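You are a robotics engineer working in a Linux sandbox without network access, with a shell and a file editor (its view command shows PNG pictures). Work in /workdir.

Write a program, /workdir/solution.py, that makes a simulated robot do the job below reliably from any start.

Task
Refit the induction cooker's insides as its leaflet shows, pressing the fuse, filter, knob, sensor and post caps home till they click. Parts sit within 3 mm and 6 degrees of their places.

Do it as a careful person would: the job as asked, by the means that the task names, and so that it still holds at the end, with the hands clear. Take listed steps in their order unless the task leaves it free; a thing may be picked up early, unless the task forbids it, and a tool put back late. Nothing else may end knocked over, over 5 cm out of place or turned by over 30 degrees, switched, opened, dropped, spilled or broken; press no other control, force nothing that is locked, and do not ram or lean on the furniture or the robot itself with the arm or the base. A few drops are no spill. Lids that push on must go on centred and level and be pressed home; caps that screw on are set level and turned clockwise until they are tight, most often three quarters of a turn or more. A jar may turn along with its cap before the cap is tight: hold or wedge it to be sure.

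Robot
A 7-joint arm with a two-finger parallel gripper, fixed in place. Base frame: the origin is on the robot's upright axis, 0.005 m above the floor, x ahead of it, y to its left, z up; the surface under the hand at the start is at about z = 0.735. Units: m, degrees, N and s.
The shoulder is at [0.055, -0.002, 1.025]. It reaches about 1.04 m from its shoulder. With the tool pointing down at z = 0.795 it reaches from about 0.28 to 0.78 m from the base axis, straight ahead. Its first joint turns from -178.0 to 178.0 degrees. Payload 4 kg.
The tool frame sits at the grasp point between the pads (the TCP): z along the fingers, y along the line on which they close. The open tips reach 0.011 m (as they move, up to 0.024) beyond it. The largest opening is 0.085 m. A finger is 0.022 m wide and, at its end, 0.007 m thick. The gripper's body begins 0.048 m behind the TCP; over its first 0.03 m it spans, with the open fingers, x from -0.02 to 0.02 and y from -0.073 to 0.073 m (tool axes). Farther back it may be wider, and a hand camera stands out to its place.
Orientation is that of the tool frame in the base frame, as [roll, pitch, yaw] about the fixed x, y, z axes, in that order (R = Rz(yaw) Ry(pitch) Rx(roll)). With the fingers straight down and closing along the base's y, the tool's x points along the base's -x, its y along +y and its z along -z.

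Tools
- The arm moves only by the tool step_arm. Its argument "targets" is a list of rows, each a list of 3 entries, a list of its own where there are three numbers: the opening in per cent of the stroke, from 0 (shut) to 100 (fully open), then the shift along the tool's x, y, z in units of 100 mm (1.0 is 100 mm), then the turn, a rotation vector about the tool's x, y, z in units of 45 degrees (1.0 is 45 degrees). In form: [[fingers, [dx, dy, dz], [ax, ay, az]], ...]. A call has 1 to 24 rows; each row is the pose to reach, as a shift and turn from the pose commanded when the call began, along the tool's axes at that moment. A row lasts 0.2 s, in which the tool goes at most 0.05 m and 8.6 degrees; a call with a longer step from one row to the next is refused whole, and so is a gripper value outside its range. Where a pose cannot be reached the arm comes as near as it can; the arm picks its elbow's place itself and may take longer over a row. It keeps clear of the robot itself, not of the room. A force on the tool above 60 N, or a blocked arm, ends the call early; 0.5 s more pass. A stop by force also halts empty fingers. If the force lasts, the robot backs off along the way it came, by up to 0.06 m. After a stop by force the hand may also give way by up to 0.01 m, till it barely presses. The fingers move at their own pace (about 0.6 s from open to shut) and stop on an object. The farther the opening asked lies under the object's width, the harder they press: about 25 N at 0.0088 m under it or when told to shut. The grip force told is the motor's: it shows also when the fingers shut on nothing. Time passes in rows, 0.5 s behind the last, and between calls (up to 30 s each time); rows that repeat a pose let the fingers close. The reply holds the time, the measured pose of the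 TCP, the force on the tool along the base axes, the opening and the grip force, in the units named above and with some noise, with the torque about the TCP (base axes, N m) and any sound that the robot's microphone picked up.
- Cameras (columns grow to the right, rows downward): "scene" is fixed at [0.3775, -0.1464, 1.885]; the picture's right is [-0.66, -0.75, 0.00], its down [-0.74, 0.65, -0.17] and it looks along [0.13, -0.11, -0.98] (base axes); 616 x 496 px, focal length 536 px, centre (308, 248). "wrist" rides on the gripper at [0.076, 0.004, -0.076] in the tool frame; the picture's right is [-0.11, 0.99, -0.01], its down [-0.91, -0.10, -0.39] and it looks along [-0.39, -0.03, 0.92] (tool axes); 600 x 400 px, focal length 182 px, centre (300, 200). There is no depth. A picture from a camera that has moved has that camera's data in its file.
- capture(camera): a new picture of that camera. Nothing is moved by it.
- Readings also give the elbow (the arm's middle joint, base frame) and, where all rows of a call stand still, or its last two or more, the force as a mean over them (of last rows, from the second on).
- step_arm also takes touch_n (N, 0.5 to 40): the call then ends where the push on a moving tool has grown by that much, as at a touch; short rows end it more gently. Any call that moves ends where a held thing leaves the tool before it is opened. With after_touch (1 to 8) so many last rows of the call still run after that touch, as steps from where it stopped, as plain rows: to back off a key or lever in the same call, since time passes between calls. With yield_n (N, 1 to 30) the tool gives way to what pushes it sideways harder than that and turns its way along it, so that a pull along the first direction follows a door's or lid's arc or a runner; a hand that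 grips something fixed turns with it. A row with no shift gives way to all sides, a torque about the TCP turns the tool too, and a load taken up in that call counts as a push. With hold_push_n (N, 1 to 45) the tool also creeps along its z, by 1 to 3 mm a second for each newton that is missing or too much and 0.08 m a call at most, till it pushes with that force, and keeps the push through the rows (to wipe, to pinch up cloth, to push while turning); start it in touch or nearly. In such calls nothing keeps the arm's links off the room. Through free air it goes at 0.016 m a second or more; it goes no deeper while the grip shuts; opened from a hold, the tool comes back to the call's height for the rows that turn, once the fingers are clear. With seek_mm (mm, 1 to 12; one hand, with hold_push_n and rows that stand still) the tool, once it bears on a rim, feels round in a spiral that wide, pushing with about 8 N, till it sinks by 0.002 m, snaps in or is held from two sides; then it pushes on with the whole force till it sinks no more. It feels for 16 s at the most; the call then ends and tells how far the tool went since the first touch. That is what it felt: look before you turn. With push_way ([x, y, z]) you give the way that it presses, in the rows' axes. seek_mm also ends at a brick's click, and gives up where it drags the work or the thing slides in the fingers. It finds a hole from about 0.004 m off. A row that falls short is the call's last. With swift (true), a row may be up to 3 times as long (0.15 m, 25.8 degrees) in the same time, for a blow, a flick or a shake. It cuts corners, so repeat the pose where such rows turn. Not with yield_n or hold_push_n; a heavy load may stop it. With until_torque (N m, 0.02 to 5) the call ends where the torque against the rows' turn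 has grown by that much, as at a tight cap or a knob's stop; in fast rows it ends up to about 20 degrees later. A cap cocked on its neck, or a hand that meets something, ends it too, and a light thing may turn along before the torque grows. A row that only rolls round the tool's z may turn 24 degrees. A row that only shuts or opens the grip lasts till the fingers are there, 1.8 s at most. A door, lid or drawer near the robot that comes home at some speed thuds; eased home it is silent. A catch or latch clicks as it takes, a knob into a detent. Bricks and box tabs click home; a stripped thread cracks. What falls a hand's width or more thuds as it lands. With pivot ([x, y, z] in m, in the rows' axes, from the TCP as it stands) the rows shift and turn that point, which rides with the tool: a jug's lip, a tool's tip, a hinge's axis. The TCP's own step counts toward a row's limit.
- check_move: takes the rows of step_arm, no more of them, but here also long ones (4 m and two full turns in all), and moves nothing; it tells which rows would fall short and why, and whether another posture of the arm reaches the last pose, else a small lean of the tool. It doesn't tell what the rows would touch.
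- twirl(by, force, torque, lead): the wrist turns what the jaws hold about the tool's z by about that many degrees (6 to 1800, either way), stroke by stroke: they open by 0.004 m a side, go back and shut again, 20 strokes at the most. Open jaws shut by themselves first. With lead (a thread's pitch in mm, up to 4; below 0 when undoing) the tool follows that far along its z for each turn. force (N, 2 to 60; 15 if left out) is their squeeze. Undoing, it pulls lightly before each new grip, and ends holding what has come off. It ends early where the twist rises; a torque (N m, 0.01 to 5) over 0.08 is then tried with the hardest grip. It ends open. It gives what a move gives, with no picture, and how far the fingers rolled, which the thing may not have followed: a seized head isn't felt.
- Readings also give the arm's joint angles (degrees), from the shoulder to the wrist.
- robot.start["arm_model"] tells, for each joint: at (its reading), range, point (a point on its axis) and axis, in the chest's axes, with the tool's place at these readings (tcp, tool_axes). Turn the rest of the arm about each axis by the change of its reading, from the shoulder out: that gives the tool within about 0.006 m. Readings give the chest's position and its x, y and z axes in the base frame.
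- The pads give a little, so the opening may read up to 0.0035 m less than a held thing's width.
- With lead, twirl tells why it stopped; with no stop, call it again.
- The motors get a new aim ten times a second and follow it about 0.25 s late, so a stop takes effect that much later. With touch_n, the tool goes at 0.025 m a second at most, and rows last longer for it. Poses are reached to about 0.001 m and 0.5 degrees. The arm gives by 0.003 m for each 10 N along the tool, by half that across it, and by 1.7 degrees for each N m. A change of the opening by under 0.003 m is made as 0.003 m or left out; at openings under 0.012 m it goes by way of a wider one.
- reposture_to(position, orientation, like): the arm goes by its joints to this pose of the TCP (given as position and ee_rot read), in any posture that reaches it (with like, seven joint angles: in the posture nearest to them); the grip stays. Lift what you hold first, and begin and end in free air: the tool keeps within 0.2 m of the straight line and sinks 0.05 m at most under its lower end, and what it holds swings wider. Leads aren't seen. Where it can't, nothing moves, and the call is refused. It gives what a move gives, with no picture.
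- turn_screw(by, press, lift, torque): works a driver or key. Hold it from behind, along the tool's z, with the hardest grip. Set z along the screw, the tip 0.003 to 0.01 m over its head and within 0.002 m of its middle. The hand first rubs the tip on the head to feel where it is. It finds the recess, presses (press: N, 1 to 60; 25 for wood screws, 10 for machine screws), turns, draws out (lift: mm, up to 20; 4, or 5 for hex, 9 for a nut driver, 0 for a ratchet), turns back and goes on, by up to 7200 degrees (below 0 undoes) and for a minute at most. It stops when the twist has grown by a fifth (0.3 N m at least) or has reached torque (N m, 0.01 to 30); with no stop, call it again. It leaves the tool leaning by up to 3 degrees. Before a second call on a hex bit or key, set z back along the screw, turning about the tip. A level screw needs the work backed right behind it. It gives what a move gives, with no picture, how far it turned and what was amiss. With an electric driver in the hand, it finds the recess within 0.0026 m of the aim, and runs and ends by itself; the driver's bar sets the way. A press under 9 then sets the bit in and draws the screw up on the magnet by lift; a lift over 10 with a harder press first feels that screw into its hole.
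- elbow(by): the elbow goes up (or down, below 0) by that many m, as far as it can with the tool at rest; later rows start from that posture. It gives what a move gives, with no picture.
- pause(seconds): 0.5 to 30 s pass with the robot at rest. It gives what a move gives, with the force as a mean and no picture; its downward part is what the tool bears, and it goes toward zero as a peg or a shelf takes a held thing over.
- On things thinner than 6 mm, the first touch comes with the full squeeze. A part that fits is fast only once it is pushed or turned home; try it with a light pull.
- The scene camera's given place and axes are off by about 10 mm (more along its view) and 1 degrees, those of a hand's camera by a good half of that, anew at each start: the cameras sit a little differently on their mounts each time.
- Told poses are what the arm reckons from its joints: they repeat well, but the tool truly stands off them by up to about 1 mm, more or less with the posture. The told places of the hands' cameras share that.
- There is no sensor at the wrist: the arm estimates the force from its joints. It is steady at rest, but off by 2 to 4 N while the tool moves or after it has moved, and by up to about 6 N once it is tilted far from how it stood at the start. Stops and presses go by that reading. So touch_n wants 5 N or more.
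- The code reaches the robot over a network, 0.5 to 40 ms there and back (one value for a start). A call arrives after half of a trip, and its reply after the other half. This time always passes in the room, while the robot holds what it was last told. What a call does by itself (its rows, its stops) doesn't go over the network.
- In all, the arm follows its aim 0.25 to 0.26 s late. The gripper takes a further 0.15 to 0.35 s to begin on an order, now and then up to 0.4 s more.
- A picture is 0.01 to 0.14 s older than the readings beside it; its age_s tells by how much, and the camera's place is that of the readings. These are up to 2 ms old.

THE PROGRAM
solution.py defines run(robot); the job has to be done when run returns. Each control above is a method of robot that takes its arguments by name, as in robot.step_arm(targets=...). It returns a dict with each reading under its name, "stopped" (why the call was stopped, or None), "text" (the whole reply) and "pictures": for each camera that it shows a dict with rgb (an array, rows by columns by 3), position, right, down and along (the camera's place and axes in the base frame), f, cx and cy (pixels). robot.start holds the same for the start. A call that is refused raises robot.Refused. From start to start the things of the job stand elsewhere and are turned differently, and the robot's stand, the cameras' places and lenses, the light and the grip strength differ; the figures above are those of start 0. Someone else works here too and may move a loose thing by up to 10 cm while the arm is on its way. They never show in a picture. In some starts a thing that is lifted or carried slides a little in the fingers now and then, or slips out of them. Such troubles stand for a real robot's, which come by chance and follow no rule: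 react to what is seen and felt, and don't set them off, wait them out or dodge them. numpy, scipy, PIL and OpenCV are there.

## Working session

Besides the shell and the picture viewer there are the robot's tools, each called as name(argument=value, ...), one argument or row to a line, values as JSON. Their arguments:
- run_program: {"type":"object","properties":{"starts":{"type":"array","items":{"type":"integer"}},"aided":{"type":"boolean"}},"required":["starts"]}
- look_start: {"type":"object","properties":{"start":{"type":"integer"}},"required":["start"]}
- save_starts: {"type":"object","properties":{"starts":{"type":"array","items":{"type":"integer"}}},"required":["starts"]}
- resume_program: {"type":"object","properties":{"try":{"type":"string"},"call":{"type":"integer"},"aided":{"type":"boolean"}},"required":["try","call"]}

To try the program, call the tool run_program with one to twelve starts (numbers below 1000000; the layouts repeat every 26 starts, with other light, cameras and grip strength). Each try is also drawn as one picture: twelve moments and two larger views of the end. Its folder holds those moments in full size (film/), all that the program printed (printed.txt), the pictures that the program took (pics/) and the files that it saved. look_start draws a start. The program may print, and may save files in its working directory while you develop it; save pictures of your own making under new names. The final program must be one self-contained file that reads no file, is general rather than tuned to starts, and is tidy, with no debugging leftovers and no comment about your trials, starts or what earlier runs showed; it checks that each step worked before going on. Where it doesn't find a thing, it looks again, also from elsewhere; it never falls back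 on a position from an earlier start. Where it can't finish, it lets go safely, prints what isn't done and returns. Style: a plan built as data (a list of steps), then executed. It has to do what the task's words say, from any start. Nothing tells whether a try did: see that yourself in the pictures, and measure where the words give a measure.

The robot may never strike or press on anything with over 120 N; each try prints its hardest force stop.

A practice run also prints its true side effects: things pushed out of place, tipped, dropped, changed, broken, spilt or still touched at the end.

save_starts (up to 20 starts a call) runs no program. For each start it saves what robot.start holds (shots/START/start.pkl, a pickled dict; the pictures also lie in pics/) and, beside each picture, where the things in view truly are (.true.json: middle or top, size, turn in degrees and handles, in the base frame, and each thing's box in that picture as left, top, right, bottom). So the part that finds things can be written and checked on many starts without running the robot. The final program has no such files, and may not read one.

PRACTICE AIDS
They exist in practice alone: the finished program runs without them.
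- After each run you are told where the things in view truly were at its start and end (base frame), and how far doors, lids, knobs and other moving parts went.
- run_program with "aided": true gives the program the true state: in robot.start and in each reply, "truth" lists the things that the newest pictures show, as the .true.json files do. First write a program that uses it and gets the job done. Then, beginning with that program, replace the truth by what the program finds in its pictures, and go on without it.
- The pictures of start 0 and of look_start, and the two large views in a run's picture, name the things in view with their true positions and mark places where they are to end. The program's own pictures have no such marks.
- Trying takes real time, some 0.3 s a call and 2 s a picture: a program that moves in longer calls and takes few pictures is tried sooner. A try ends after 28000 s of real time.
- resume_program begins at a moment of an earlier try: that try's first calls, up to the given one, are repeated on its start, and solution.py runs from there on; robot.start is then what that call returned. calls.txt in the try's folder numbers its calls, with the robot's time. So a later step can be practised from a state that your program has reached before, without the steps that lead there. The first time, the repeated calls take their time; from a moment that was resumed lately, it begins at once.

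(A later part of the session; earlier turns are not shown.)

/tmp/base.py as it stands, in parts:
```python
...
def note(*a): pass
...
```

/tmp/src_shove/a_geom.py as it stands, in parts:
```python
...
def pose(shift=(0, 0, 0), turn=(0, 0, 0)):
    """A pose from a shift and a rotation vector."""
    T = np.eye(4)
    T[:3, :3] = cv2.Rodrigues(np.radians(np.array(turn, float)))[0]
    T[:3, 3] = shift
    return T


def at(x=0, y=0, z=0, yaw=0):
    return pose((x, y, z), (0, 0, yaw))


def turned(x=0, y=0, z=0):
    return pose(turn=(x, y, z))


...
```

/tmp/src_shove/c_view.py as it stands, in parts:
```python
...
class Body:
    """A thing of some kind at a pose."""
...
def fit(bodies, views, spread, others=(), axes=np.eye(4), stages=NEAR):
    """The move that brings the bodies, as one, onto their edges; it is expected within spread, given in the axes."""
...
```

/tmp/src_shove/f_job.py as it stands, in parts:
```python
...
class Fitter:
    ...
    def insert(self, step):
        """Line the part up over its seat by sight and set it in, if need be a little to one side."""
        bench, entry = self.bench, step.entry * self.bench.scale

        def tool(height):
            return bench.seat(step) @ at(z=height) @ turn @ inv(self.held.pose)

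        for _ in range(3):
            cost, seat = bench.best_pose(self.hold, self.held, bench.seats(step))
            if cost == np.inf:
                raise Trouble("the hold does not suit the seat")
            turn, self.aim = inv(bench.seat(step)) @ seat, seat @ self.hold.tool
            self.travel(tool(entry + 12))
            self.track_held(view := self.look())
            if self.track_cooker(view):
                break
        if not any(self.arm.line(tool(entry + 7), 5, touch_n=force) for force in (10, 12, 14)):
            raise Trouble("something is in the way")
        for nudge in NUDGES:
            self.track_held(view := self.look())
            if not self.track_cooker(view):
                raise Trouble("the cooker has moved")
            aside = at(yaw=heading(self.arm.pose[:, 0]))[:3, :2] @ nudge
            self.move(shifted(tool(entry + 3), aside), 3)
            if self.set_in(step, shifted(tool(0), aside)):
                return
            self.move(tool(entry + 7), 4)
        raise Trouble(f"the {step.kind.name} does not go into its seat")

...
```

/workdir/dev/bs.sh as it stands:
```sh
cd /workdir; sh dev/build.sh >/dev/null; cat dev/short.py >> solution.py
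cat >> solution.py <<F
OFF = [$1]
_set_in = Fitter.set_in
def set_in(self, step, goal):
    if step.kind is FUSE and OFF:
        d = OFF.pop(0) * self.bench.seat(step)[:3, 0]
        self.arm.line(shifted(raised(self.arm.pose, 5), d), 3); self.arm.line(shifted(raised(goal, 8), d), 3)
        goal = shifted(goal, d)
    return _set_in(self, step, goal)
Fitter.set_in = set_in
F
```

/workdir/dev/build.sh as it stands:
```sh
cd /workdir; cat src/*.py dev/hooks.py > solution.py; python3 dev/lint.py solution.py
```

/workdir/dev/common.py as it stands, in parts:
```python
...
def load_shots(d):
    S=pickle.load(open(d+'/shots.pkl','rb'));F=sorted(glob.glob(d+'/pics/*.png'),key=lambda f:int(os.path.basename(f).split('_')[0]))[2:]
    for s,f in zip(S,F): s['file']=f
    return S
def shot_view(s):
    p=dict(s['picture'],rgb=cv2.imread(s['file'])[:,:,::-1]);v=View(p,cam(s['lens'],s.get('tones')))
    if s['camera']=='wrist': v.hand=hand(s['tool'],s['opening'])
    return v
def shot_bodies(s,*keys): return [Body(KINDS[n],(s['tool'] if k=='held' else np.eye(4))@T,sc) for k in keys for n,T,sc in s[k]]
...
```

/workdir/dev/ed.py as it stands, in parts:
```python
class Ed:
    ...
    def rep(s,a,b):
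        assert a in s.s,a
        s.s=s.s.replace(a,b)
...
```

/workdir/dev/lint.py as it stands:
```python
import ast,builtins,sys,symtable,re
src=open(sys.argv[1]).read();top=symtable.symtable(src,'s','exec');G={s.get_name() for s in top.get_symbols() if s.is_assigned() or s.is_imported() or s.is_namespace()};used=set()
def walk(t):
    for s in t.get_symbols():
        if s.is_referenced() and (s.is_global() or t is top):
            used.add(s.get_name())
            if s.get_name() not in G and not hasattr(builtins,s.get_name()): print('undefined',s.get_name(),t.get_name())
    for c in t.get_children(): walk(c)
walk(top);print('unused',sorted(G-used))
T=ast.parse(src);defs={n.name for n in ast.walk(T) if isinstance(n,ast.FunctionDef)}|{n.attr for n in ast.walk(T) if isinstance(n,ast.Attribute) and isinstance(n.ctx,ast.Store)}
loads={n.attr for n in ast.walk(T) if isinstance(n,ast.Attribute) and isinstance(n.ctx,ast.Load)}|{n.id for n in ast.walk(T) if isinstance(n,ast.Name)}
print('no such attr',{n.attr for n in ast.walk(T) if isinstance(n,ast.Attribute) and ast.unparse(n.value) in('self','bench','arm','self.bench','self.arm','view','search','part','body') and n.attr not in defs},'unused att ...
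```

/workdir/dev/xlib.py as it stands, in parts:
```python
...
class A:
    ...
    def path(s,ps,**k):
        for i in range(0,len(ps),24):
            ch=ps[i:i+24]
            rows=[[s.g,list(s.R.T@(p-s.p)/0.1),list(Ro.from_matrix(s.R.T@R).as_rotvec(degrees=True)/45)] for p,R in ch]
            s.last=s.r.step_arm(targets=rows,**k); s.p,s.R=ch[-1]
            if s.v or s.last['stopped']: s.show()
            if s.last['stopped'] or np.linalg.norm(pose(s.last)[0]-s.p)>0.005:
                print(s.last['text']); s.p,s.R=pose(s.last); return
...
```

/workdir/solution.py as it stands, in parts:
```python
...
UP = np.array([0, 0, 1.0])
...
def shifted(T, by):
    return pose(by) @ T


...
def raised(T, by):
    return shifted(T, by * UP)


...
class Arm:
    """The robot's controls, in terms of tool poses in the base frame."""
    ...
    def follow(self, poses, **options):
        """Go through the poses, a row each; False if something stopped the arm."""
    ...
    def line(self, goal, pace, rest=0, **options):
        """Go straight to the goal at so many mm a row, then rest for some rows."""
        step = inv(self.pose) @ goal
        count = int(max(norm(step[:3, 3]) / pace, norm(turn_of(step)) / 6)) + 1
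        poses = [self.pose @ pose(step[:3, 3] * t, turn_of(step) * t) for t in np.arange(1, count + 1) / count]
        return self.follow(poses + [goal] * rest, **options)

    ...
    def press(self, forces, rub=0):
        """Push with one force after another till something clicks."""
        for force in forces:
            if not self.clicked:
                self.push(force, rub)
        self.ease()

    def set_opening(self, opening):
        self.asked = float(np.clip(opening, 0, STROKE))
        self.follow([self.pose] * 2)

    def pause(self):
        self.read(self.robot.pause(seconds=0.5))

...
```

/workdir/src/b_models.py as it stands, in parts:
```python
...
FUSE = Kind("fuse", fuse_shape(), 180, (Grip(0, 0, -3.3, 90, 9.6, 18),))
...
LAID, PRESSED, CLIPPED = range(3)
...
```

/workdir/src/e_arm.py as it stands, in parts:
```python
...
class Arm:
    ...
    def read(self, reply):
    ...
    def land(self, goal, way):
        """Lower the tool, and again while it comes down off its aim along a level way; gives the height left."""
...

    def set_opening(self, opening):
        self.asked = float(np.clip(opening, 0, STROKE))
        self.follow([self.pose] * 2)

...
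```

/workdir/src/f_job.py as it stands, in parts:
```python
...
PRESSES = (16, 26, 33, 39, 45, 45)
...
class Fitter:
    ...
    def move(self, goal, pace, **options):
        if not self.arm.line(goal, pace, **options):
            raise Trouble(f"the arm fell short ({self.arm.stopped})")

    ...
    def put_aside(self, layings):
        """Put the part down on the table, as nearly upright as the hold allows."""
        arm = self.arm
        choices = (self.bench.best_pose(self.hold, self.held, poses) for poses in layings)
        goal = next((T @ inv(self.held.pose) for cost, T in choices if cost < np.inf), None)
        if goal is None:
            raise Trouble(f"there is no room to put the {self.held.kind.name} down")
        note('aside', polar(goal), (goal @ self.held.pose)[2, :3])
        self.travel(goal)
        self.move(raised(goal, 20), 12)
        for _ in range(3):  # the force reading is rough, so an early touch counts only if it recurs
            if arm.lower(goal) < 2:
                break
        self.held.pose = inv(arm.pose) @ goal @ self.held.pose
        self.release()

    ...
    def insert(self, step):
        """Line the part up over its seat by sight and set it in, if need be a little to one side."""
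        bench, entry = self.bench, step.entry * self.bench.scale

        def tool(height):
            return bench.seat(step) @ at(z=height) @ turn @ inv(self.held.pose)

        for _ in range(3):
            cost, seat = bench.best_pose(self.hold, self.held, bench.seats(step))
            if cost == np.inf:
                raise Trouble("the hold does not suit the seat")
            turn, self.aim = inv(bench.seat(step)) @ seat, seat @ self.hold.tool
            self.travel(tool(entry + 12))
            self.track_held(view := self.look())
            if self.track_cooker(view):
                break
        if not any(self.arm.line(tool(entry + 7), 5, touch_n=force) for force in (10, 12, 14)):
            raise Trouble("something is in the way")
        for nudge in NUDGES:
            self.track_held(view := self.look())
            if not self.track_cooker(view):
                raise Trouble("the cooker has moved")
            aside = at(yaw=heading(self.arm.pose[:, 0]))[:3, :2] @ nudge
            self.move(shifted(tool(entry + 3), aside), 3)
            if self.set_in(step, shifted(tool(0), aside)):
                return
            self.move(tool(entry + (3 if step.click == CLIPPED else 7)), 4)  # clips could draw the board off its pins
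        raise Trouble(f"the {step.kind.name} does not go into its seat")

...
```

```bash
cd /workdir && cat src/c_view.py; cat dev/common.py
```

```text
# ---------------------------------------------------------------- pictures and edge fitting

def tone(rgb):
    """Log brightness (halved), red over green and blue over yellow; shade changes only the first."""
    r, g, b = np.moveaxis(np.log(np.maximum(np.float32(rgb), 0) + 12), -1, 0)
    return np.stack([(r + g + b) / 6, r - g, b - (r + g) / 2], -1)


TONES = tone(list(COLOURS.values()))
VAGUE = np.isin(list(COLOURS), ("metal", "hole"))
SIDE_SHADE, HOLE_SHADE = 0.27, 0.15
EDGE_NOISE = 0.5
ASKEW = (5, 5, 5, 15, 15, 15)


class Camera:
    """What is learnt about a camera: the shift and turn that correct its told place, and how it shows colours."""

    def __init__(self):
        self.lens, self.tones = np.zeros(6), TONES.copy()


def sample(image, pixels, how=cv2.INTER_LINEAR):
    return cv2.remap(image, pixels.astype(np.float32), None, how)


class Body:
    """A thing of some kind at a pose."""

    def __init__(self, kind, where, scale=1.0):
        self.kind, self.shape, self.pose, self.scale = kind, kind.shape, where, scale

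    @property
    def frame(self):
        return self.pose * [self.scale, self.scale, self.scale, 1]

    @property
    def middle(self):
        return apply(self.frame, self.shape.middle)

    @property
    def corners(self):
        return apply(self.frame, self.shape.corners)

    @property
    def radius(self):
        return norm(self.shape.high - self.shape.low) * self.scale / 2

    @property
    def foot(self):
        return np.r_[self.middle[:2], self.corners[:, 2].min()]

    @property
    def is_upright(self):
        return self.pose[2, 2] > 0.9

    @property
    def period(self):
        """The turn about the upright after which it looks the same."""
        return self.kind.period if abs(self.pose[2, 2]) > 0.9 else 360

    @property
    def is_level(self):
        return abs(self.pose[2, 0]) < 0.004 if self.kind is FUSE else abs(self.pose[2, :3]).max() > 0.99999

    @property
    def play(self):
        """The spread of its pose: on a level surface it can only shift and turn."""
        return (10, 10, 0.03, 0.01, 0.01, 0.01 if self.period == ROUND else 10) if self.is_level else ASKEW

    def posed(self, where):
        return Body(self.kind, where, self.scale)

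    def cast(self, eye, rays):
        back = inv(self.frame)
        depth, solid, normal = self.shape.cast(apply(back, eye), rays @ back[:3, :3].T)
        colours = np.array([list(COLOURS).index(s.colour) for s in self.shape.solids])
        return depth, colours[solid], normal @ self.pose[:3, :3].T

    def gap(self, other, limit):
        """The room between two bodies (below 0: they overlap), up to limit."""
        apart = cdist(*(apply(b.frame, b.shape.centres) for b in (self, other)))
        if (apart > np.add.outer(self.shape.radii * self.scale, other.shape.radii * other.scale) + limit).all():
            return limit
        return min(a.shape.gap(apply(inv(a.frame) @ b.frame, b.shape.sparse), limit / a.scale) * a.scale
                   for a, b in ((self, other), (other, self)))

    def is_near(self, other, distance):
        return self.gap(other, distance + 1) < distance

    def overlaps(self, other):
        core = Body(self.kind, self.pose @ pose(self.shape.middle * self.scale / 2), self.scale / 2)
        return core.gap(other, 0) < -0.4


def hand(tool, opening):
    return Body(Kind("hand", hand_shape(round(opening, 1)), 360, ()), tool)


class View:
    """A picture, with the hand as it stood if that is in it."""

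    def __init__(self, picture, camera, gripper=None):
        self.rgb, self.lens, self.tones, self.hand = np.float32(picture["rgb"]), camera.lens, camera.tones, gripper
        axes = np.transpose([picture[name] for name in ("right", "down", "along")])
        self.told = pose(np.array(picture["position"]) * 1000, turn_of(axes))
        self.optics = np.array([picture["f"], picture["cx"] - 0.5, picture["cy"] - 0.5])

    def camera(self, lens=None):
        lens = self.lens if lens is None else lens
        f, cx, cy = self.optics
        return np.array([[f, 0, cx, 0], [0, f, cy, 0], [0, 0, 1, 0]]) @ inv(self.told @ pose(lens[:3], lens[3:6]))

    @property
    def eye(self):
        return apply(self.told, self.lens[:3])

    def rays(self, pixels, lens=None):
        return np.c_[pixels, np.ones(len(pixels))] @ inv(self.camera(lens)[:, :3]).T

    def shows(self, pixels, margin=4):
        return ((pixels > margin) & (pixels < np.array(self.rgb.shape[1::-1]) - 1 - margin)).all(-1)

    def trace(self, pixels, bodies):
        """What the pixels would show of the bodies: depth, body's number, colour's number and normal."""
        rays, n = self.rays(pixels), len(pixels)
        depth, owner, colour, normal = np.full(n, 1e5), np.full(n, -1), np.zeros(n, int), np.zeros((n, 3))
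        for k, body in enumerate(bodies):
            t, paint, face = body.cast(self.eye, rays)
            first = t < depth
            depth[first], owner[first], colour[first], normal[first] = t[first], k, paint[first], face[first]
        return depth, owner, colour, normal


class Outline:
    """The points on a body's edges that a view should show, with the change of colour expected across them."""

    def __init__(self, body, view, others=(), pitch=1.5):
        shape, P = body.shape, view.camera() @ body.frame
        sight = apply(inv(body.frame), view.eye) - shape.points
        a, b = (sight * shape.face_a).sum(1) > 0, (sight * shape.face_b).sum(1) > 0
        index = np.flatnonzero((a != b) | (a & shape.creased))
        pixels = project(P, shape.points[index])
        step = project(P, shape.points[index] + shape.tangents[index] * shape.spacing) - pixels
        keep = view.shows(pixels) & (shape.rank[index] * pitch < norm(step, axis=1))
        points, pixels, across = shape.points[index[keep]], pixels[keep], unit(step[keep])[:, ::-1] * [1, -1]
        bodies = [body, *others] + ([view.hand] if view.hand not in (None, body) else [])
        traced = view.trace(np.vstack([pixels + 0.2 * across, pixels - 0.2 * across]), bodies)
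        depth, owner, colour, normal = (v.reshape(2, len(points), *v.shape[1:]) for v in traced)
        distance = apply(P, points)[:, 2]
        slack = 2.5 * distance / view.optics[0]
        differs = ((colour[0] != colour[1]) | ((normal[0] * normal[1]).sum(1) < 0.8)
                   | (abs(depth[0] - depth[1]) > 4 * slack))
        keep = differs & ((owner == 0) & (abs(depth - distance) < slack)).any(0) & (depth > distance - slack).all(0)
        self.view, self.points, self.across = view, points[keep], across[keep]
        self.contrast = np.subtract(*view.tones[colour[:, keep]])
        self.plain = (norm(self.contrast, axis=1) > 0.25) & ~VAGUE[colour[:, keep]].any(0)

    def match(self, P, window):
        """For each point, the likeliest edge within the window (pixels) and how much it is to be trusted."""
        pixels = project(P, self.points)
        if not len(pixels):
            return pixels, np.zeros(0)
        steps = np.arange(-np.ceil(2 * window) - 3, np.ceil(2 * window) + 4) / 2
        line = pixels[:, None] + steps[:, None] * self.across[:, None]
        along = self.across[:, None, ::-1] * [0.5, -0.5]
        profile = sum(sample(self.view.rgb, line + k * along, cv2.INTER_CUBIC) for k in (-1, 1)) / 2
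        light = np.maximum(profile, 0) ** 2 / (2 * np.maximum(profile.mean((1, 2), keepdims=True), 20))
        slope = norm(light[:, 2:] - light[:, :-2], axis=2)
        before, here, after = slope[:, :-2], slope[:, 1:-1], slope[:, 2:]
        tones = tone(profile)
        alike = (unit(tones[:, 4:] - tones[:, :-4]) * unit(self.contrast)[:, None]).sum(2)
        agrees = np.where(self.plain[:, None], np.clip(2 * alike - 0.4, 0, 1), min(1, 1.5 / window))
        strength = here ** 2 / (here ** 2 + (6 + 0.1 * profile[:, 2:-2].mean(2)) ** 2)
        trust = ((here >= before) & (here > after)) * strength * agrees
        best = np.arange(len(pixels)), (trust * np.sqrt(here) * np.exp(-(steps[2:-2] / window) ** 2)).argmax(1)
        bend = np.minimum(before[best] - 2 * here[best] + after[best], -1e-6)
        offset = steps[2:-2][best[1]] + np.clip((before[best] - after[best]) / bend / 4, -0.25, 0.25)
        return pixels + offset[:, None] * self.across, trust[best] ** 2


def fit_edges(outlines, cameras, x, spread, windows):
    """Adjust x, expected within spread of 0, till the outlines lie on edges under the projections cameras(x).

    Returns x, its covariance and, for each outline, how well each of its points is borne out.
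    """
    x, spread = np.array(x, float), np.array(spread, float)
    for window in windows:
        start = np.array(cameras(x))
        slopes = np.stack([(np.array(cameras(x + 1e-3 * e)) - start) / 1e-3 for e in np.eye(len(x))], -1)
        rows, misses, trusts = [], [], []
        for outline, P, slope in zip(outlines, start, slopes):
            found, trust = outline.match(P, window)
            points, pixels = np.c_[outline.points, np.ones(len(found))], project(P, outline.points)
            line = np.c_[outline.across, -(outline.across * pixels).sum(1)] / (points @ P[2])[:, None]
            rows.append((line[:, :, None] * points[:, None]).reshape(-1, 12) @ slope.reshape(12, -1))
            misses.append(((found - pixels) * outline.across).sum(1))
            trusts.append(trust)
        J, miss, trust, step = np.vstack(rows), np.hstack(misses), np.hstack(trusts), 0 * x
        for _ in range(5):
            weight = trust / (1 + ((miss - J @ step) / (0.6 * window)) ** 2) ** 2 / EDGE_NOISE ** 2
            covariance = inv((J.T * weight) @ J + np.diag(spread ** -2))
            step = covariance @ (J.T @ (weight * miss) - x / spread ** 2)
        x += step
    return x, covariance, [np.sqrt(t) * np.exp(-((m - r @ step) / 0.7) ** 2) for r, m, t in zip(rows, misses, trusts)]


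def share(support):
    return sum(s.sum() for s in support) / (sum(map(len, support)) + 3)


Fit = namedtuple("Fit", "move support")
# The stages of a fit, each with the windows (pixels) in which edges are sought.
NEAR = ((3, 2), (1.5, 1, 1))
FAR_OFF = ((7, 5, 4), *NEAR)


def fit(bodies, views, spread, others=(), axes=np.eye(4), stages=NEAR):
    """The move that brings the bodies, as one, onto their edges; it is expected within spread, given in the axes."""
    centre = shifted(axes, bodies[0].middle - axes[:3, 3])
    x = np.zeros(6)

    def move(x):
        return centre @ pose(x[:3], x[3:]) @ inv(centre)

    def cameras(x):
        return [P @ body.frame for P in [view.camera() @ move(x) for view in views] for body in bodies]

    for windows in stages:
        now = [body.posed(move(x) @ body.pose) for body in bodies]
        outlines = [Outline(body, view, [b for b in (*now, *others) if b is not body])
                    for view in views for body in now]
        x, _, support = fit_edges(outlines, cameras, x, spread, windows)
    return Fit(move(x), share(support))
import pickle,sys,os,glob,json,time
for f in sorted(glob.glob('/workdir/src/*.py')): exec(compile(open(f).read(),f,'exec'))
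np.set_printoptions(precision=2,suppress=True,linewidth=200)
def draw(view,body,outl,N=450,half=None,c=None,sup=None,gamma=.7):
    P=view.camera();c=body.middle if c is None else c;half=half or norm(body.shape.high-body.shape.low)*.56+6
    z=c-view.eye;D=norm(z);z/=D;x=unit(np.cross(z,view.told[:3,1]));y=np.cross(z,x);f=N/2*D/half
    H=P[:,:3]@np.array([x,y,z]).T@inv(np.array([[f,0,N/2],[0,f,N/2],[0,0,1]]))
    im=cv2.warpPerspective((255*(view.rgb[:,:,::-1]/255)**gamma).astype(np.uint8),H,(N,N),flags=cv2.INTER_CUBIC|cv2.WARP_INVERSE_MAP)
    for k,u in enumerate(project(inv(H)@P@body.frame,outl.points)):
        if 0<=u.min() and u.max()<N-1: im[int(u[1]+.5),int(u[0]+.5)]=(0,255,255) if sup is None or sup[k]>.4 else (255,0,255)
    return im
def sheet(ims,c,out='/workdir/v/a.png'):
    ims=list(ims)
    while len(ims)%c: ims.append(ims[0]*0)
    cv2.imwrite(out,np.vstack([np.hstack(ims[i:i+c]) for i in range(0,len(ims),c)]))
def tool_of(r):
    T=pose(np.array(r['position'])*1000);T[:3,:3]=Rotation.from_euler('xyz',r['ee_rot'],degrees=True).as_matrix();return T
KINDS={k.name:k for k in list(globals().values()) if isinstance(k,Kind)}
def load_shots(d):
    S=pickle.load(open(d+'/shots.pkl','rb'));F=sorted(glob.glob(d+'/pics/*.png'),key=lambda f:int(os.path.basename(f).split('_')[0]))[2:]
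    for s,f in zip(S,F): s['file']=f
    return S
def shot_view(s):
    p=dict(s['picture'],rgb=cv2.imread(s['file'])[:,:,::-1]);v=View(p,cam(s['lens'],s.get('tones')))
    if s['camera']=='wrist': v.hand=hand(s['tool'],s['opening'])
    return v
def shot_bodies(s,*keys): return [Body(KINDS[n],(s['tool'] if k=='held' else np.eye(4))@T,sc) for k in keys for n,T,sc in s[k]]
TRUE = {'cooker chassis': CHASSIS, 'power board': POWER_BOARD, 'heat sink': HEAT_SINK, 'cooling fan': FAN, 'display board': DISPLAY, 'induction coil': COIL, 'blue sleeve': SLEEVE, 'ceramic fuse': FUSE, 'mains filter': FILTER, 'red dial knob': KNOB, 'heat sensor': SENSOR, 'green post cap': CAP}
NAMES={id(k.shape):k.name for k in KINDS.values()}
def true_bodies(T):
    c=[o for o in T if 'chassis' in o['name']][0];S=(c['size'][0]+c['size'][1])/.52;Z=c['foot_top_z'][0]*1000
    B=[Body(TRUE[o['name']],at(o['centre'][0]*1000,o['centre'][1]*1000,Z+13.2*S*('fuse' in o['name']),o['yaw'])@at(y=12*S*('coil' in o['name'])),S) for o in T if o['name'] in TRUE]
    return B+[Body(CRADLE,x.pose@at(z=-13.2*S),S) for x in B if x.shape is FUSE.shape],S,Z
def start_shot(k):
    from scipy.optimize import least_squares
    st=pickle.load(open(f'/workdir/shots/{k}/start.pkl','rb'));T=json.load(open(f'/workdir/shots/{k}/pics/000_scene.true.json'))['things']
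    v=View(st['pictures']['scene'],Camera());t=[o for o in T if max(o['size'])<.1 and 'box' in o]
    lens=least_squares(lambda x:np.r_[(project(v.camera(x),np.array([o['centre'] for o in t])*1000)-[(np.add(o['box'][:2],o['box'][2:])-1)/2 for o in t]).ravel(),x/[10,10,15,1,1,1]*.5],np.zeros(6),loss='soft_l1').x
    return st,T,lens
def cam(lens,tones=None):
    c=Camera();c.lens[:]=lens
    if tones is not None: c.tones[:]=tones
    return c
def note(*a): pass
def parked(k):
    d=sorted(glob.glob(f'/workdir/runs/01[0-3]_start{k}'))[-1];S=load_shots(d);s=S[0]
    return dict(s['picture'],rgb=cv2.imread(s['file'])[:,:,::-1]),s['truth']
def bench_at(d,call):
    S=load_shots(d); s=[x for x in S if x['call']<=call][-1]; b=Bench(); first=next(x for x in S if x['loose'])
    b.cooker,b.loose,b.fixtures=(shot_bodies(s,k) for k in ('cooker','loose','fixtures')); b.table,b.scale=s['table'],b.cooker[0].scale
    for x in shot_bodies(first,'loose','cooker','fixtures'): b.mark_ground(x)
    return b,shot_view(s)
```

```bash
cd /workdir && export OMP_NUM_THREADS=1; for s in 61 52 14314; do grep -n "pressed\|lowered" runs/053_start$s/log.txt | tail -n +3 | head -5; done; python3 - <<'E'
exec(open('/workdir/dev/common.py').read())
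import re
for s in (61,52,14314):
    d=f'runs/053_start{s}';S=load_shots(d)
    txt=open(d+'/log.txt').read().split('=====')[3]
    for m in list(re.finditer(r'\[(\d+) \d+\] held',txt))[:6]:
        x=[x for x in S if x['call']<=int(m[1])][-1]; B=shot_bodies(x,'cooker'); (p,)=shot_bodies(x,'held'); v=shot_view(x)
        seat=B[1].pose@at(*np.array((58,-16,11.2))*B[1].scale)
        r=[]
        for k in (-1,1):
            b=Body(FUSE,seat@at(k*1.3,0,2.3)@turned(y=-7*k),p.scale)
            f=fit([b],[v],(1,1,5,.01,1,1),B,seat); r.append(f.support)
        f=fit([p],[v],(.01,.01,2.5,.01,3,.01),B,seat)
        print(s,m[1],seat[:3,0],(inv(seat)@f.move@p.pose)[:3,0],np.array(r),x['opening'])
E
```

```text
62:[124 35] lowered [ 0.05 -0.35  6.56] -0.400
63:[125 35] pressed 16 [ 410.4 -264.9  787.9] [-1.7 -0.6 16. ]
64:[126 35] pressed 26 [ 410.  -265.4  785.3] [-0.4  0.2 28.5]
68:[134 35] lowered [0.01 0.06 4.27] 2.800
69:[135 35] pressed 16 [ 408.5 -265.3  785.1] [ 1.6 -0.6 15.6]
63:[124 35] lowered [ 0.35 -0.07  4.86] 1.700
64:[125 35] pressed 16 [ 495.5 -435.1  788.8] [-1.3 -0.9 16.6]
65:[126 35] pressed 26 [ 495.7 -434.4  786.3] [ 0.4 -3.1 26.3]
69:[134 35] lowered [-0.17 -0.02  3.07] 4.300
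70:[136 35] pressed 16 [ 495.7 -433.5  786.5] [-3.7 -1.1 16.8]
63:[124 36] lowered [-0.45  0.12  4.62] -0.100
64:[125 36] pressed 16 [ 480.3 -495.6  786.3] [-0.5 -0.4 14.8]
65:[126 36] pressed 26 [ 480.1 -495.4  786.3] [-0.5 -0.4 27. ]
69:[134 36] lowered [-0.09  0.13  1.84] 1.700
70:[135 36] pressed 16 [ 481.1 -494.5  786.2] [ 0.3 -0.6 16. ]
61 115 [ 0.8  0.6 -0. ] [-1.    0.   -0.02] [0.48 0.46] 9.9
61 118 [ 0.8  0.6 -0. ] [-1.   -0.   -0.02] [0.55 0.4 ] 9.9
61 130 [ 0.8  0.6 -0. ] [-0.99 -0.   -0.1 ] [0.43 0.38] 9.9
61 140 [ 0.8  0.6 -0. ] [-0.99 -0.   -0.12] [0.46 0.44] 9.9
61 150 [ 0.8  0.6 -0. ] [-1.    0.   -0.08] [0.51 0.43] 9.9
61 160 [ 0.8  0.6 -0. ] [-0.99  0.   -0.12] [0.42 0.39] 9.9
52 115 [-0.65 -0.76  0.  ] [1.   0.   0.01] [0.32 0.4 ] 10.4
52 118 [-0.65 -0.76  0.  ] [1.   0.   0.02] [0.5  0.34] 10.4
52 130 [-0.65 -0.76 -0.  ] [ 0.99 -0.    0.12] [0.42 0.6 ] 10.4
52 141 [-0.65 -0.76 -0.  ] [0.99 0.   0.11] [0.49 0.38] 10.4
52 152 [-0.65 -0.76 -0.  ] [ 0.99 -0.    0.12] [0.48 0.33] 10.4
14314 115 [-0.74 -0.67  0.  ] [ 1. -0.  0.] [0.3  0.36] 9.299999999999999
14314 118 [-0.74 -0.67  0.  ] [ 1.   -0.    0.01] [0.56 0.52] 9.299999999999999
14314 130 [-0.74 -0.67  0.  ] [ 1.   -0.    0.09] [0.36 0.47] 9.299999999999999
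14314 140 [-0.74 -0.67  0.  ] [ 0.99 -0.    0.12] [0.42 0.35] 9.299999999999999
14314 150 [-0.74 -0.67  0.  ] [ 0.99 -0.    0.13] [0.42 0.37] 9.299999999999999
```

```bash
cd /workdir && sh dev/build.sh >/dev/null && cat > dev/x2.py <<'E'
def _run(robot):
    arm = Arm(robot); arm.asked = 0
    way = -np.array((0.8, 0.6, 0) if arm.pose[1, 3] > -300 else (-0.65, -0.76, 0) if arm.pose[1, 3] > -460 else (-0.74, -0.67, 0))
    arm.unloaded = np.array([0, 0, 0.])
    start = arm.pose
    for k in range(5):
        arm.line(shifted(arm.pose, 3 * way), 1, rest=2)
        note('shove', (arm.pose - start)[:3, 3] @ way, arm.pose[2, 3], -arm.force @ way, arm.force[2])
        arm.press((26,))
        note('after', (arm.pose - start)[:3, 3] @ way, arm.pose[2, 3], -arm.force @ way, arm.force[2])
        if arm.clicked: break
    arm.set_opening(20)
    note('open', (arm.pose - start)[:3, 3] @ way, arm.pose[2, 3], -arm.force @ way, arm.force[2])
    arm.line(raised(arm.pose, 30), 6)
E
cat dev/x2.py >> solution.py; sed -n 124,129p runs/053_start61/calls.txt | cut -c1-150
```

```text
124 216.6 s pause
125 218.5 s step_arm
126 220.4 s step_arm
127 221.7 s step_arm
128 222.6 s step_arm
129 223.7 s pause
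```

resume_program(
  try="053_start61",
  call=127,
  aided=true,
)

```text
start 61: the program ran to its end; ended at 248 s after 17 calls; force stops 0; side effects: none; picture: runs/054_start61/film.png
truly, at the start (base frame, m): cooker chassis middle [0.409, -0.356, 0.765], turned 36.0 degrees; power board middle [0.666, -0.252, 0.748], turned -126.0 degrees; heat sink middle [0.723, -0.057, 0.746], turned -53.0 degrees; cooling fan middle [0.627, 0.009, 0.743], turned -23.0 degrees; display board middle [0.459, -0.08, 0.743], turned -138.0 degrees; induction coil middle [0.244, -0.689, 0.743], turned 109.0 degrees; blue sleeve middle [0.029, -0.678, 0.748], turned 0.0 degrees; blue sleeve middle [0.541, -0.14, 0.748], turned -49.0 degrees; blue sleeve middle [0.131, -0.521, 0.748], turned 155.0 degrees; ceramic fuse middle [0.658, -0.079, 0.747], turned 49.0 degrees; mains filter middle [-0.035, -0.594, 0.746], turned -58.0 degrees; red dial knob middle [0.06, -0.527, 0.741], turned -163.0 degrees; heat sensor middle [0.112, -0.607, 0.743], turned 100.0 degrees; green post cap middle [0.562, -0.249, 0.741], turned 103.0 degrees; green post cap middle [0.062, -0.489, 0.741], turned -10.0 degrees; green post cap middle [0.104, -0.442, 0.741], turned 177.0 degrees
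truly, at the end (base frame, m): cooker chassis middle [0.402, -0.36, 0.765], turned 38.0 degrees; power board middle [0.345, -0.286, 0.762], turned 37.0 degrees; heat sink middle [0.293, -0.305, 0.764], turned 37.0 degrees; cooling fan middle [0.627, 0.009, 0.743], turned -23.0 degrees; display board middle [0.459, -0.08, 0.743], turned -138.0 degrees; induction coil middle [0.244, -0.689, 0.743], turned 109.0 degrees; blue sleeve middle [0.029, -0.678, 0.748], turned 0.0 degrees; blue sleeve middle [0.541, -0.14, 0.748], turned -49.0 degrees; blue sleeve middle [0.131, -0.521, 0.748], turned 155.0 degrees; ceramic fuse middle [0.404, -0.263, 0.762], turned 37.0 degrees; mains filter middle [-0.035, -0.594, 0.746], turned -58.0 degrees; red dial knob middle [0.06, -0.527, 0.741], turned -163.0 degrees; heat sensor middle [0.112, -0.607, 0.743], turned 100.0 degrees; green post cap middle [0.562, -0.249, 0.741], turned 103.0 degrees; green post cap middle [0.062, -0.489, 0.741], turned -10.0 degrees; green post cap middle [0.104, -0.442, 0.741], turned 177.0 degrees
```

```bash
cd /workdir && cat runs/054_*/log.txt
```

```text
[1 0] shove 1.160 785.300 3.600 3.800
[2 0] pressed 26 [ 409.3 -265.3  785.3] [ 2.7  0.8 25.5]
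[3 0] after 1.300 785.200 1.820 5.300
[4 0] shove 3.360 785.100 3.380 2.500
[5 0] pressed 26 [ 407.3 -266.3  785.1] [ 4.   1.2 26.5]
[6 0] after 3.440 785.100 3.420 4.000
[7 0] shove 5.780 785.100 5.260 2.200
[8 0] pressed 26 [ 405.  -267.4  785.1] [ 4.4  3.1 26.7]
[9 0] after 6.000 785.100 4.980 4.100
[10 0] shove 7.540 785.100 6.400 3.800
[11 0] pressed 26 [ 403.4 -268.2  785.1] [ 6.7  4.1 26.6]
[12 0] after 8.040 785.000 4.960 4.200
[13 0] shove 11.280 784.800 5.520 4.900
[14 0] pressed 26 [ 400.3 -270.3  784.7] [ 4.   3.  27.3]
[15 0] after 12.120 784.700 4.100 3.400
[16 0] open 11.920 784.700 1.580 -2.300
```

```bash
cd /workdir && sh dev/build.sh >/dev/null && cat > dev/x2.py <<'E'
def _run(robot):
    arm = Arm(robot); arm.asked = 0
    way = -np.array((0.8, 0.6, 0) if arm.pose[1, 3] > -300 else (-0.65, -0.76, 0) if arm.pose[1, 3] > -460 else (-0.74, -0.67, 0))
    def tr(tag):
        arm.pause()
        t = robot.r.capture(camera='wrist')['truth']
        o = {x['name']: (np.array(x['centre']) * 1000, x.get('tilt')) for x in t if x['name'] in ('power board', 'ceramic fuse', 'cooker chassis')}
        note(tag, arm.pose[:3, 3], arm.force, o)
        return o['ceramic fuse'][0]
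    tr('start')
    arm.line(raised(arm.pose, 6), 2)
    c = tr('lifted')
    T = arm.pose
    for k in range(3):
        arm.follow([pose(c) @ pose((0, 0, 0), way * 14 * np.sin(t)) @ pose(-c) @ T for t in np.linspace(0, 2 * np.pi, 16)])
        tr('rolled')
    for k in range(2):
        arm.follow([pose(c) @ pose((0, 0, 0), np.cross(way, UP) * 20 * np.sin(t)) @ pose(-c) @ T for t in np.linspace(0, 2 * np.pi, 22)])
        tr('pitched')
    arm.line(raised(arm.pose, 6), 2)
    tr('lifted')
E
cat dev/x2.py >> solution.py
```

```text
(no output)
```

resume_program(
  try="053_start61",
  call=127,
  aided=true,
)

```text
start 61: the program ran to its end; ended at 253 s after 23 calls; force stops 0; side effects: wc fuse is still touched; picture: runs/055_start61/film.png
truly, at the start (base frame, m): cooker chassis middle [0.409, -0.356, 0.765], turned 36.0 degrees; power board middle [0.666, -0.252, 0.748], turned -126.0 degrees; heat sink middle [0.723, -0.057, 0.746], turned -53.0 degrees; cooling fan middle [0.627, 0.009, 0.743], turned -23.0 degrees; display board middle [0.459, -0.08, 0.743], turned -138.0 degrees; induction coil middle [0.244, -0.689, 0.743], turned 109.0 degrees; blue sleeve middle [0.029, -0.678, 0.748], turned 0.0 degrees; blue sleeve middle [0.541, -0.14, 0.748], turned -49.0 degrees; blue sleeve middle [0.131, -0.521, 0.748], turned 155.0 degrees; ceramic fuse middle [0.658, -0.079, 0.747], turned 49.0 degrees; mains filter middle [-0.035, -0.594, 0.746], turned -58.0 degrees; red dial knob middle [0.06, -0.527, 0.741], turned -163.0 degrees; heat sensor middle [0.112, -0.607, 0.743], turned 100.0 degrees; green post cap middle [0.562, -0.249, 0.741], turned 103.0 degrees; green post cap middle [0.062, -0.489, 0.741], turned -10.0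 degrees; green post cap middle [0.104, -0.442, 0.741], turned 177.0 degrees
truly, at the end (base frame, m): cooker chassis middle [0.409, -0.355, 0.765], turned 36.0 degrees; power board middle [0.353, -0.279, 0.768], turned 36.0 degrees; heat sink middle [0.301, -0.296, 0.766], turned 36.0 degrees; cooling fan middle [0.627, 0.009, 0.743], turned -23.0 degrees; display board middle [0.459, -0.08, 0.743], turned -138.0 degrees; induction coil middle [0.244, -0.689, 0.743], turned 109.0 degrees; blue sleeve middle [0.029, -0.678, 0.748], turned 0.0 degrees; blue sleeve middle [0.541, -0.14, 0.748], turned -49.0 degrees; blue sleeve middle [0.131, -0.521, 0.748], turned 155.0 degrees; ceramic fuse middle [0.414, -0.256, 0.771], turned 36.0 degrees; mains filter middle [-0.035, -0.594, 0.746], turned -58.0 degrees; red dial knob middle [0.06, -0.527, 0.741], turned -163.0 degrees; heat sensor middle [0.112, -0.607, 0.743], turned 100.0 degrees; green post cap middle [0.562, -0.249, 0.741], turned 103.0 degrees; green post cap middle [0.062, -0.489, 0.741], turned -10.0 degrees; green post cap middle [0.104, -0.442, 0.741], turned 177.0 degrees
```

```bash
cd /workdir && cat runs/055_*/log.txt | sed 's/array//g'
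```

```text
[1 0] start [ 410.6 -264.8  785.3] [-2.1  1.6  4.3] {'cooker chassis': (([ 409., -355.,  765.]), 0), 'power board': (([ 355., -280.,  762.]), 0), 'ceramic fuse': (([ 414., -257.,  762.]), 12)}
[3 0] lifted [ 410.  -264.2  789. ] [-1.   1.4 -2.2] {'cooker chassis': (([ 409., -355.,  765.]), 0), 'power board': (([ 354., -279.,  765.]), 3), 'ceramic fuse': (([ 414., -256.,  766.]), 12)}
[5 0] rolled [ 409.7 -264.4  789.3] [ 0.4 -1.7 -1.4] {'cooker chassis': (([ 409., -355.,  765.]), 0), 'power board': (([ 353., -280.,  763.]), 0), 'ceramic fuse': (([ 413., -256.,  766.]), 12)}
[7 0] rolled [ 410.1 -264.1  788.8] [ 1.8  2.5 -1.8] {'cooker chassis': (([ 409., -355.,  765.]), 0), 'power board': (([ 353., -280.,  762.]), 0), 'ceramic fuse': (([ 414., -256.,  766.]), 12)}
[9 0] rolled [ 410.2 -263.9  788.9] [ 0.2 -1.1 -0.8] {'cooker chassis': (([ 409., -355.,  765.]), 0), 'power board': (([ 353., -280.,  763.]), 0), 'ceramic fuse': (([ 414., -256.,  766.]), 12)}
[11 0] pitched [ 409.8 -264.3  789.5] [-0.2  2.  -0.8] {'cooker chassis': (([ 409., -355.,  765.]), 0), 'power board': (([ 353., -280.,  765.]), 3), 'ceramic fuse': (([ 413., -256.,  766.]), 12)}
[13 0] pitched [ 410.1 -264.3  788.7] [-1.5  2.  -2.7] {'cooker chassis': (([ 409., -355.,  765.]), 0), 'power board': (([ 353., -280.,  764.]), 2), 'ceramic fuse': (([ 414., -256.,  766.]), 12)}
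[15 0] lifted [ 410.4 -263.5  794.1] [-0.4  2.1 -2.2] {'cooker chassis': (([ 409., -355.,  765.]), 0), 'power board': (([ 353., -279.,  768.]), 6), 'ceramic fuse': (([ 414., -256.,  771.]), 12)}
```

```bash
cd /workdir && python3 - <<'E'
import sys; sys.path.insert(0,'dev')
from ed import Ed
with Ed('src/e_arm.py') as e:
    e.rep('''    def set_opening(self, opening):''','''    def rock_out(self, pivot, by):
        """Go up by so much while rocking about the x axis of a pose."""
        rocked = (pivot @ turned(x=8 * np.sin(phase)) @ inv(pivot) for phase in np.linspace(0, 8 * np.pi, 48))
        self.follow([raised(T @ self.pose, height) for T, height in zip(rocked, np.linspace(2, by, 48))])

    def set_opening(self, opening):''')
with Ed('src/f_job.py') as e:
    e.rep('''        arm = self.arm
        if step.click == CLIPPED:  # the clips' end stops leave it little room lengthwise
            height = arm.land(goal, self.bench.seat(step)[:3, 0])
            arm.press(PRESSES[:2 + self.mishaps])
''','''        arm, seat = self.arm, self.bench.seat(step)
        if step.click == CLIPPED:  # the clips' end stops leave it little room lengthwise
            height = arm.land(goal, seat[:3, 0])
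            arm.press(PRESSES[:2 + self.mishaps])
            if not arm.clicked:  # a straight pull would draw the board off its pins
                arm.rock_out(raised(seat, 2), 10)
''')
    e.rep('''            self.move(tool(entry + (3 if step.click == CLIPPED else 7)), 4)  # clips could draw the board off its pins
''','''            self.move(tool(entry + 7), 4)
''')
E
sh dev/bs.sh 1.7
```

```text
(no output)
```

run_program(
  starts=[61,52,14314,56],
  aided=true,
)

```text
start 61: the program ran to its end; ended at 336 s after 190 calls; force stops 0; side effects: none; picture: runs/056_start61/film.png
truly, at the start (base frame, m): cooker chassis middle [0.409, -0.356, 0.765], turned 36.0 degrees; power board middle [0.666, -0.252, 0.748], turned -126.0 degrees; heat sink middle [0.723, -0.057, 0.746], turned -53.0 degrees; cooling fan middle [0.627, 0.009, 0.743], turned -23.0 degrees; display board middle [0.459, -0.08, 0.743], turned -138.0 degrees; induction coil middle [0.244, -0.689, 0.743], turned 109.0 degrees; blue sleeve middle [0.029, -0.678, 0.748], turned 0.0 degrees; blue sleeve middle [0.541, -0.14, 0.748], turned -49.0 degrees; blue sleeve middle [0.131, -0.521, 0.748], turned 155.0 degrees; ceramic fuse middle [0.658, -0.079, 0.747], turned 49.0 degrees; mains filter middle [-0.035, -0.594, 0.746], turned -58.0 degrees; red dial knob middle [0.06, -0.527, 0.741], turned -163.0 degrees; heat sensor middle [0.112, -0.607, 0.743], turned 100.0 degrees; green post cap middle [0.562, -0.249, 0.741], turned 103.0 degrees; green post cap middle [0.062, -0.489, 0.741], turned -10.0 degrees; green post cap middle [0.104, -0.442, 0.741], turned 177.0 degrees
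truly, at the end (base frame, m): cooker chassis middle [0.407, -0.353, 0.765], turned 36.0 degrees; power board middle [0.351, -0.278, 0.762], turned 36.0 degrees; heat sink middle [0.298, -0.296, 0.764], turned 36.0 degrees; cooling fan middle [0.627, 0.009, 0.743], turned -23.0 degrees; display board middle [0.459, -0.08, 0.743], turned -138.0 degrees; induction coil middle [0.244, -0.689, 0.743], turned 109.0 degrees; blue sleeve middle [0.029, -0.678, 0.748], turned 0.0 degrees; blue sleeve middle [0.541, -0.14, 0.748], turned -49.0 degrees; blue sleeve middle [0.131, -0.521, 0.748], turned 155.0 degrees; ceramic fuse middle [0.41, -0.255, 0.76], turned 36.0 degrees; mains filter middle [-0.035, -0.594, 0.746], turned -58.0 degrees; red dial knob middle [0.06, -0.527, 0.741], turned -163.0 degrees; heat sensor middle [0.112, -0.607, 0.743], turned 100.0 degrees; green post cap middle [0.562, -0.249, 0.741], turned 103.0 degrees; green post cap middle [0.062, -0.489, 0.741], turned -10.0 degrees; green post cap middle [0.104, -0.442, 0.741], turned 177.0 degrees
All parts are fitted.

start 52: the program ran to its end; ended at 256 s after 151 calls; force stops 0; side effects: none; picture: runs/056_start52/film.png
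truly, at the start (base frame, m): cooker chassis middle [0.476, -0.34, 0.768], turned -131.0 degrees; power board middle [0.776, -0.272, 0.75], turned -131.0 degrees; heat sink middle [0.624, -0.158, 0.749], turned 41.0 degrees; cooling fan middle [0.71, -0.165, 0.745], turned 71.0 degrees; display board middle [0.559, -0.072, 0.746], turned -129.0 degrees; induction coil middle [0.387, -0.653, 0.745], turned 39.0 degrees; blue sleeve middle [0.304, -0.433, 0.75], turned 13.0 degrees; blue sleeve middle [0.264, -0.387, 0.75], turned -106.0 degrees; blue sleeve middle [0.251, -0.553, 0.75], turned 167.0 degrees; ceramic fuse middle [0.786, -0.06, 0.749], turned -100.0 degrees; mains filter middle [0.682, -0.093, 0.748], turned 33.0 degrees; red dial knob middle [0.191, -0.557, 0.743], turned -71.0 degrees; heat sensor middle [0.729, 0.078, 0.745], turned 133.0 degrees; green post cap middle [0.314, -0.793, 0.743], turned -67.0 degrees; green post cap middle [0.242, -0.612, 0.743], turned 168.0 degrees; green post cap middle [0.273, -0.511, 0.743], turned 155.0 degrees
truly, at the end (base frame, m): cooker chassis middle [0.477, -0.34, 0.768], turned -131.0 degrees; power board middle [0.548, -0.401, 0.765], turned -131.0 degrees; heat sink middle [0.596, -0.372, 0.767], turned 49.0 degrees; cooling fan middle [0.71, -0.165, 0.745], turned 71.0 degrees; display board middle [0.559, -0.072, 0.746], turned -129.0 degrees; induction coil middle [0.387, -0.653, 0.745], turned 39.0 degrees; blue sleeve middle [0.304, -0.433, 0.75], turned 13.0 degrees; blue sleeve middle [0.264, -0.387, 0.75], turned -106.0 degrees; blue sleeve middle [0.251, -0.553, 0.75], turned 167.0 degrees; ceramic fuse middle [0.494, -0.437, 0.763], turned 49.0 degrees; mains filter middle [0.682,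 -0.093, 0.748], turned 33.0 degrees; red dial knob middle [0.191, -0.557, 0.743], turned -71.0 degrees; heat sensor middle [0.729, 0.078, 0.745], turned 133.0 degrees; green post cap middle [0.314, -0.793, 0.743], turned -67.0 degrees; green post cap middle [0.242, -0.612, 0.743], turned 168.0 degrees; green post cap middle [0.273, -0.511, 0.743], turned 155.0 degrees
All parts are fitted.

start 14314: the program ran to its end; ended at 274 s after 159 calls; force stops 0; side effects: none; picture: runs/056_start14314/film.png
truly, at the start (base frame, m): cooker chassis middle [0.475, -0.413, 0.766], turned -137.0 degrees; power board middle [0.788, -0.347, 0.751], turned 113.0 degrees; heat sink middle [0.606, -0.287, 0.749], turned 27.0 degrees; cooling fan middle [0.672, -0.178, 0.746], turned -108.0 degrees; display board middle [0.505, -0.135, 0.746], turned -109.0 degrees; induction coil middle [0.259, -0.671, 0.746], turned -122.0 degrees; blue sleeve middle [0.124, -0.546, 0.751], turned 154.0 degrees; blue sleeve middle [0.395, -0.716, 0.751], turned -51.0 degrees; blue sleeve middle [0.545, -0.227, 0.751], turned 67.0 degrees; ceramic fuse middle [0.371, -0.229, 0.75], turned -23.0 degrees; mains filter middle [0.294, -0.311, 0.749], turned 30.0 degrees; red dial knob middle [0.62, -0.086, 0.744], turned -26.0 degrees; heat sensor middle [0.278, -0.495, 0.746], turned -7.0 degrees; green post cap middle [0.133, -0.481, 0.744], turned -173.0 degrees; green post cap middle [0.077, -0.597, 0.744], turned -36.0 degrees; green post cap middle [0.2, -0.556, 0.744], turned -161.0 degrees
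truly, at the end (base frame, m): cooker chassis middle [0.475, -0.413, 0.766], turned -137.0 degrees; power board middle [0.532, -0.475, 0.764], turned -138.0 degrees; heat sink middle [0.578, -0.454, 0.765], turned 43.0 degrees; cooling fan middle [0.672, -0.178, 0.746], turned -108.0 degrees; display board middle [0.505, -0.135, 0.746], turned -109.0 degrees; induction coil middle [0.259, -0.671, 0.746], turned -122.0 degrees; blue sleeve middle [0.124, -0.546, 0.751], turned 154.0 degrees; blue sleeve middle [0.395, -0.716, 0.751], turned -51.0 degrees; blue sleeve middle [0.545, -0.227, 0.751], turned 67.0 degrees; ceramic fuse middle [0.481, -0.501, 0.762], turned 42.0 degrees; mains filter middle [0.294, -0.311, 0.749], turned 30.0 degrees; red dial knob middle [0.62, -0.086, 0.744], turned -26.0 degrees; heat sensor middle [0.278, -0.495, 0.746], turned -7.0 degrees; green post cap middle [0.133, -0.481, 0.744], turned -173.0 degrees; green post cap middle [0.077, -0.597, 0.744], turned -36.0 degrees; green post cap middle [0.2, -0.556, 0.744], turned -161.0 degrees
All parts are fitted.

start 56: the program ran to its end; ended at 781 s after 385 calls; force stops 0; side effects: none; picture: runs/056_start56/film.png
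truly, at the start (base frame, m): cooker chassis middle [0.512, -0.401, 0.764], turned -123.0 degrees; power board middle [0.791, -0.264, 0.747], turned -142.0 degrees; heat sink middle [0.682, 0.049, 0.746], turned -114.0 degrees; cooling fan middle [0.624, -0.223, 0.742], turned 177.0 degrees; display board middle [0.55, -0.07, 0.742], turned -143.0 degrees; induction coil middle [0.309, -0.669, 0.742], turned -112.0 degrees; blue sleeve middle [0.3, -0.516, 0.747], turned 164.0 degrees; blue sleeve middle [0.294, -0.34, 0.747], turned -42.0 degrees; blue sleeve middle [0.359, -0.56, 0.747], turned -9.0 degrees; ceramic fuse middle [0.55, -0.19, 0.746], turned 45.0 degrees; mains filter middle [0.099, -0.563, 0.745], turned -123.0 degrees; red dial knob middle [0.206, -0.449, 0.74], turned -21.0 degrees; heat sensor middle [0.686, -0.08, 0.742], turned 34.0 degrees; green post cap middle [0.384, -0.233, 0.74], turned 140.0 degrees; green post cap middle [0.203, -0.533, 0.74], turned 60.0 degrees; green post cap middle [0.161, -0.557, 0.74], turned 164.0 degrees
truly, at the end (base frame, m): cooker chassis middle [0.513, -0.401, 0.764], turned -123.0 degrees; power board middle [0.59, -0.45, 0.762], turned -123.0 degrees; heat sink middle [0.633, -0.416, 0.763], turned 57.0 degrees; cooling fan middle [0.624, -0.223, 0.742], turned 177.0 degrees; display board middle [0.55, -0.07, 0.742], turned -143.0 degrees; induction coil middle [0.309, -0.669, 0.742], turned -112.0 degrees; blue sleeve middle [0.3, -0.516, 0.747], turned 164.0 degrees; blue sleeve middle [0.294, -0.34, 0.747], turned -42.0 degrees; blue sleeve middle [0.359, -0.56, 0.747], turned -9.0 degrees; ceramic fuse middle [0.543, -0.492, 0.759], turned -123.0 degrees; mains filter middle [0.099, -0.563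, 0.745], turned -123.0 degrees; red dial knob middle [0.206, -0.449, 0.74], turned -21.0 degrees; heat sensor middle [0.686, -0.08, 0.742], turned 34.0 degrees; green post cap middle [0.384, -0.233, 0.74], turned 140.0 degrees; green post cap middle [0.203, -0.533, 0.74], turned 60.0 degrees; green post cap middle [0.161, -0.557, 0.74], turned 164.0 degrees
Mishap: the fuse does not go into its seat.
All parts are fitted.
```

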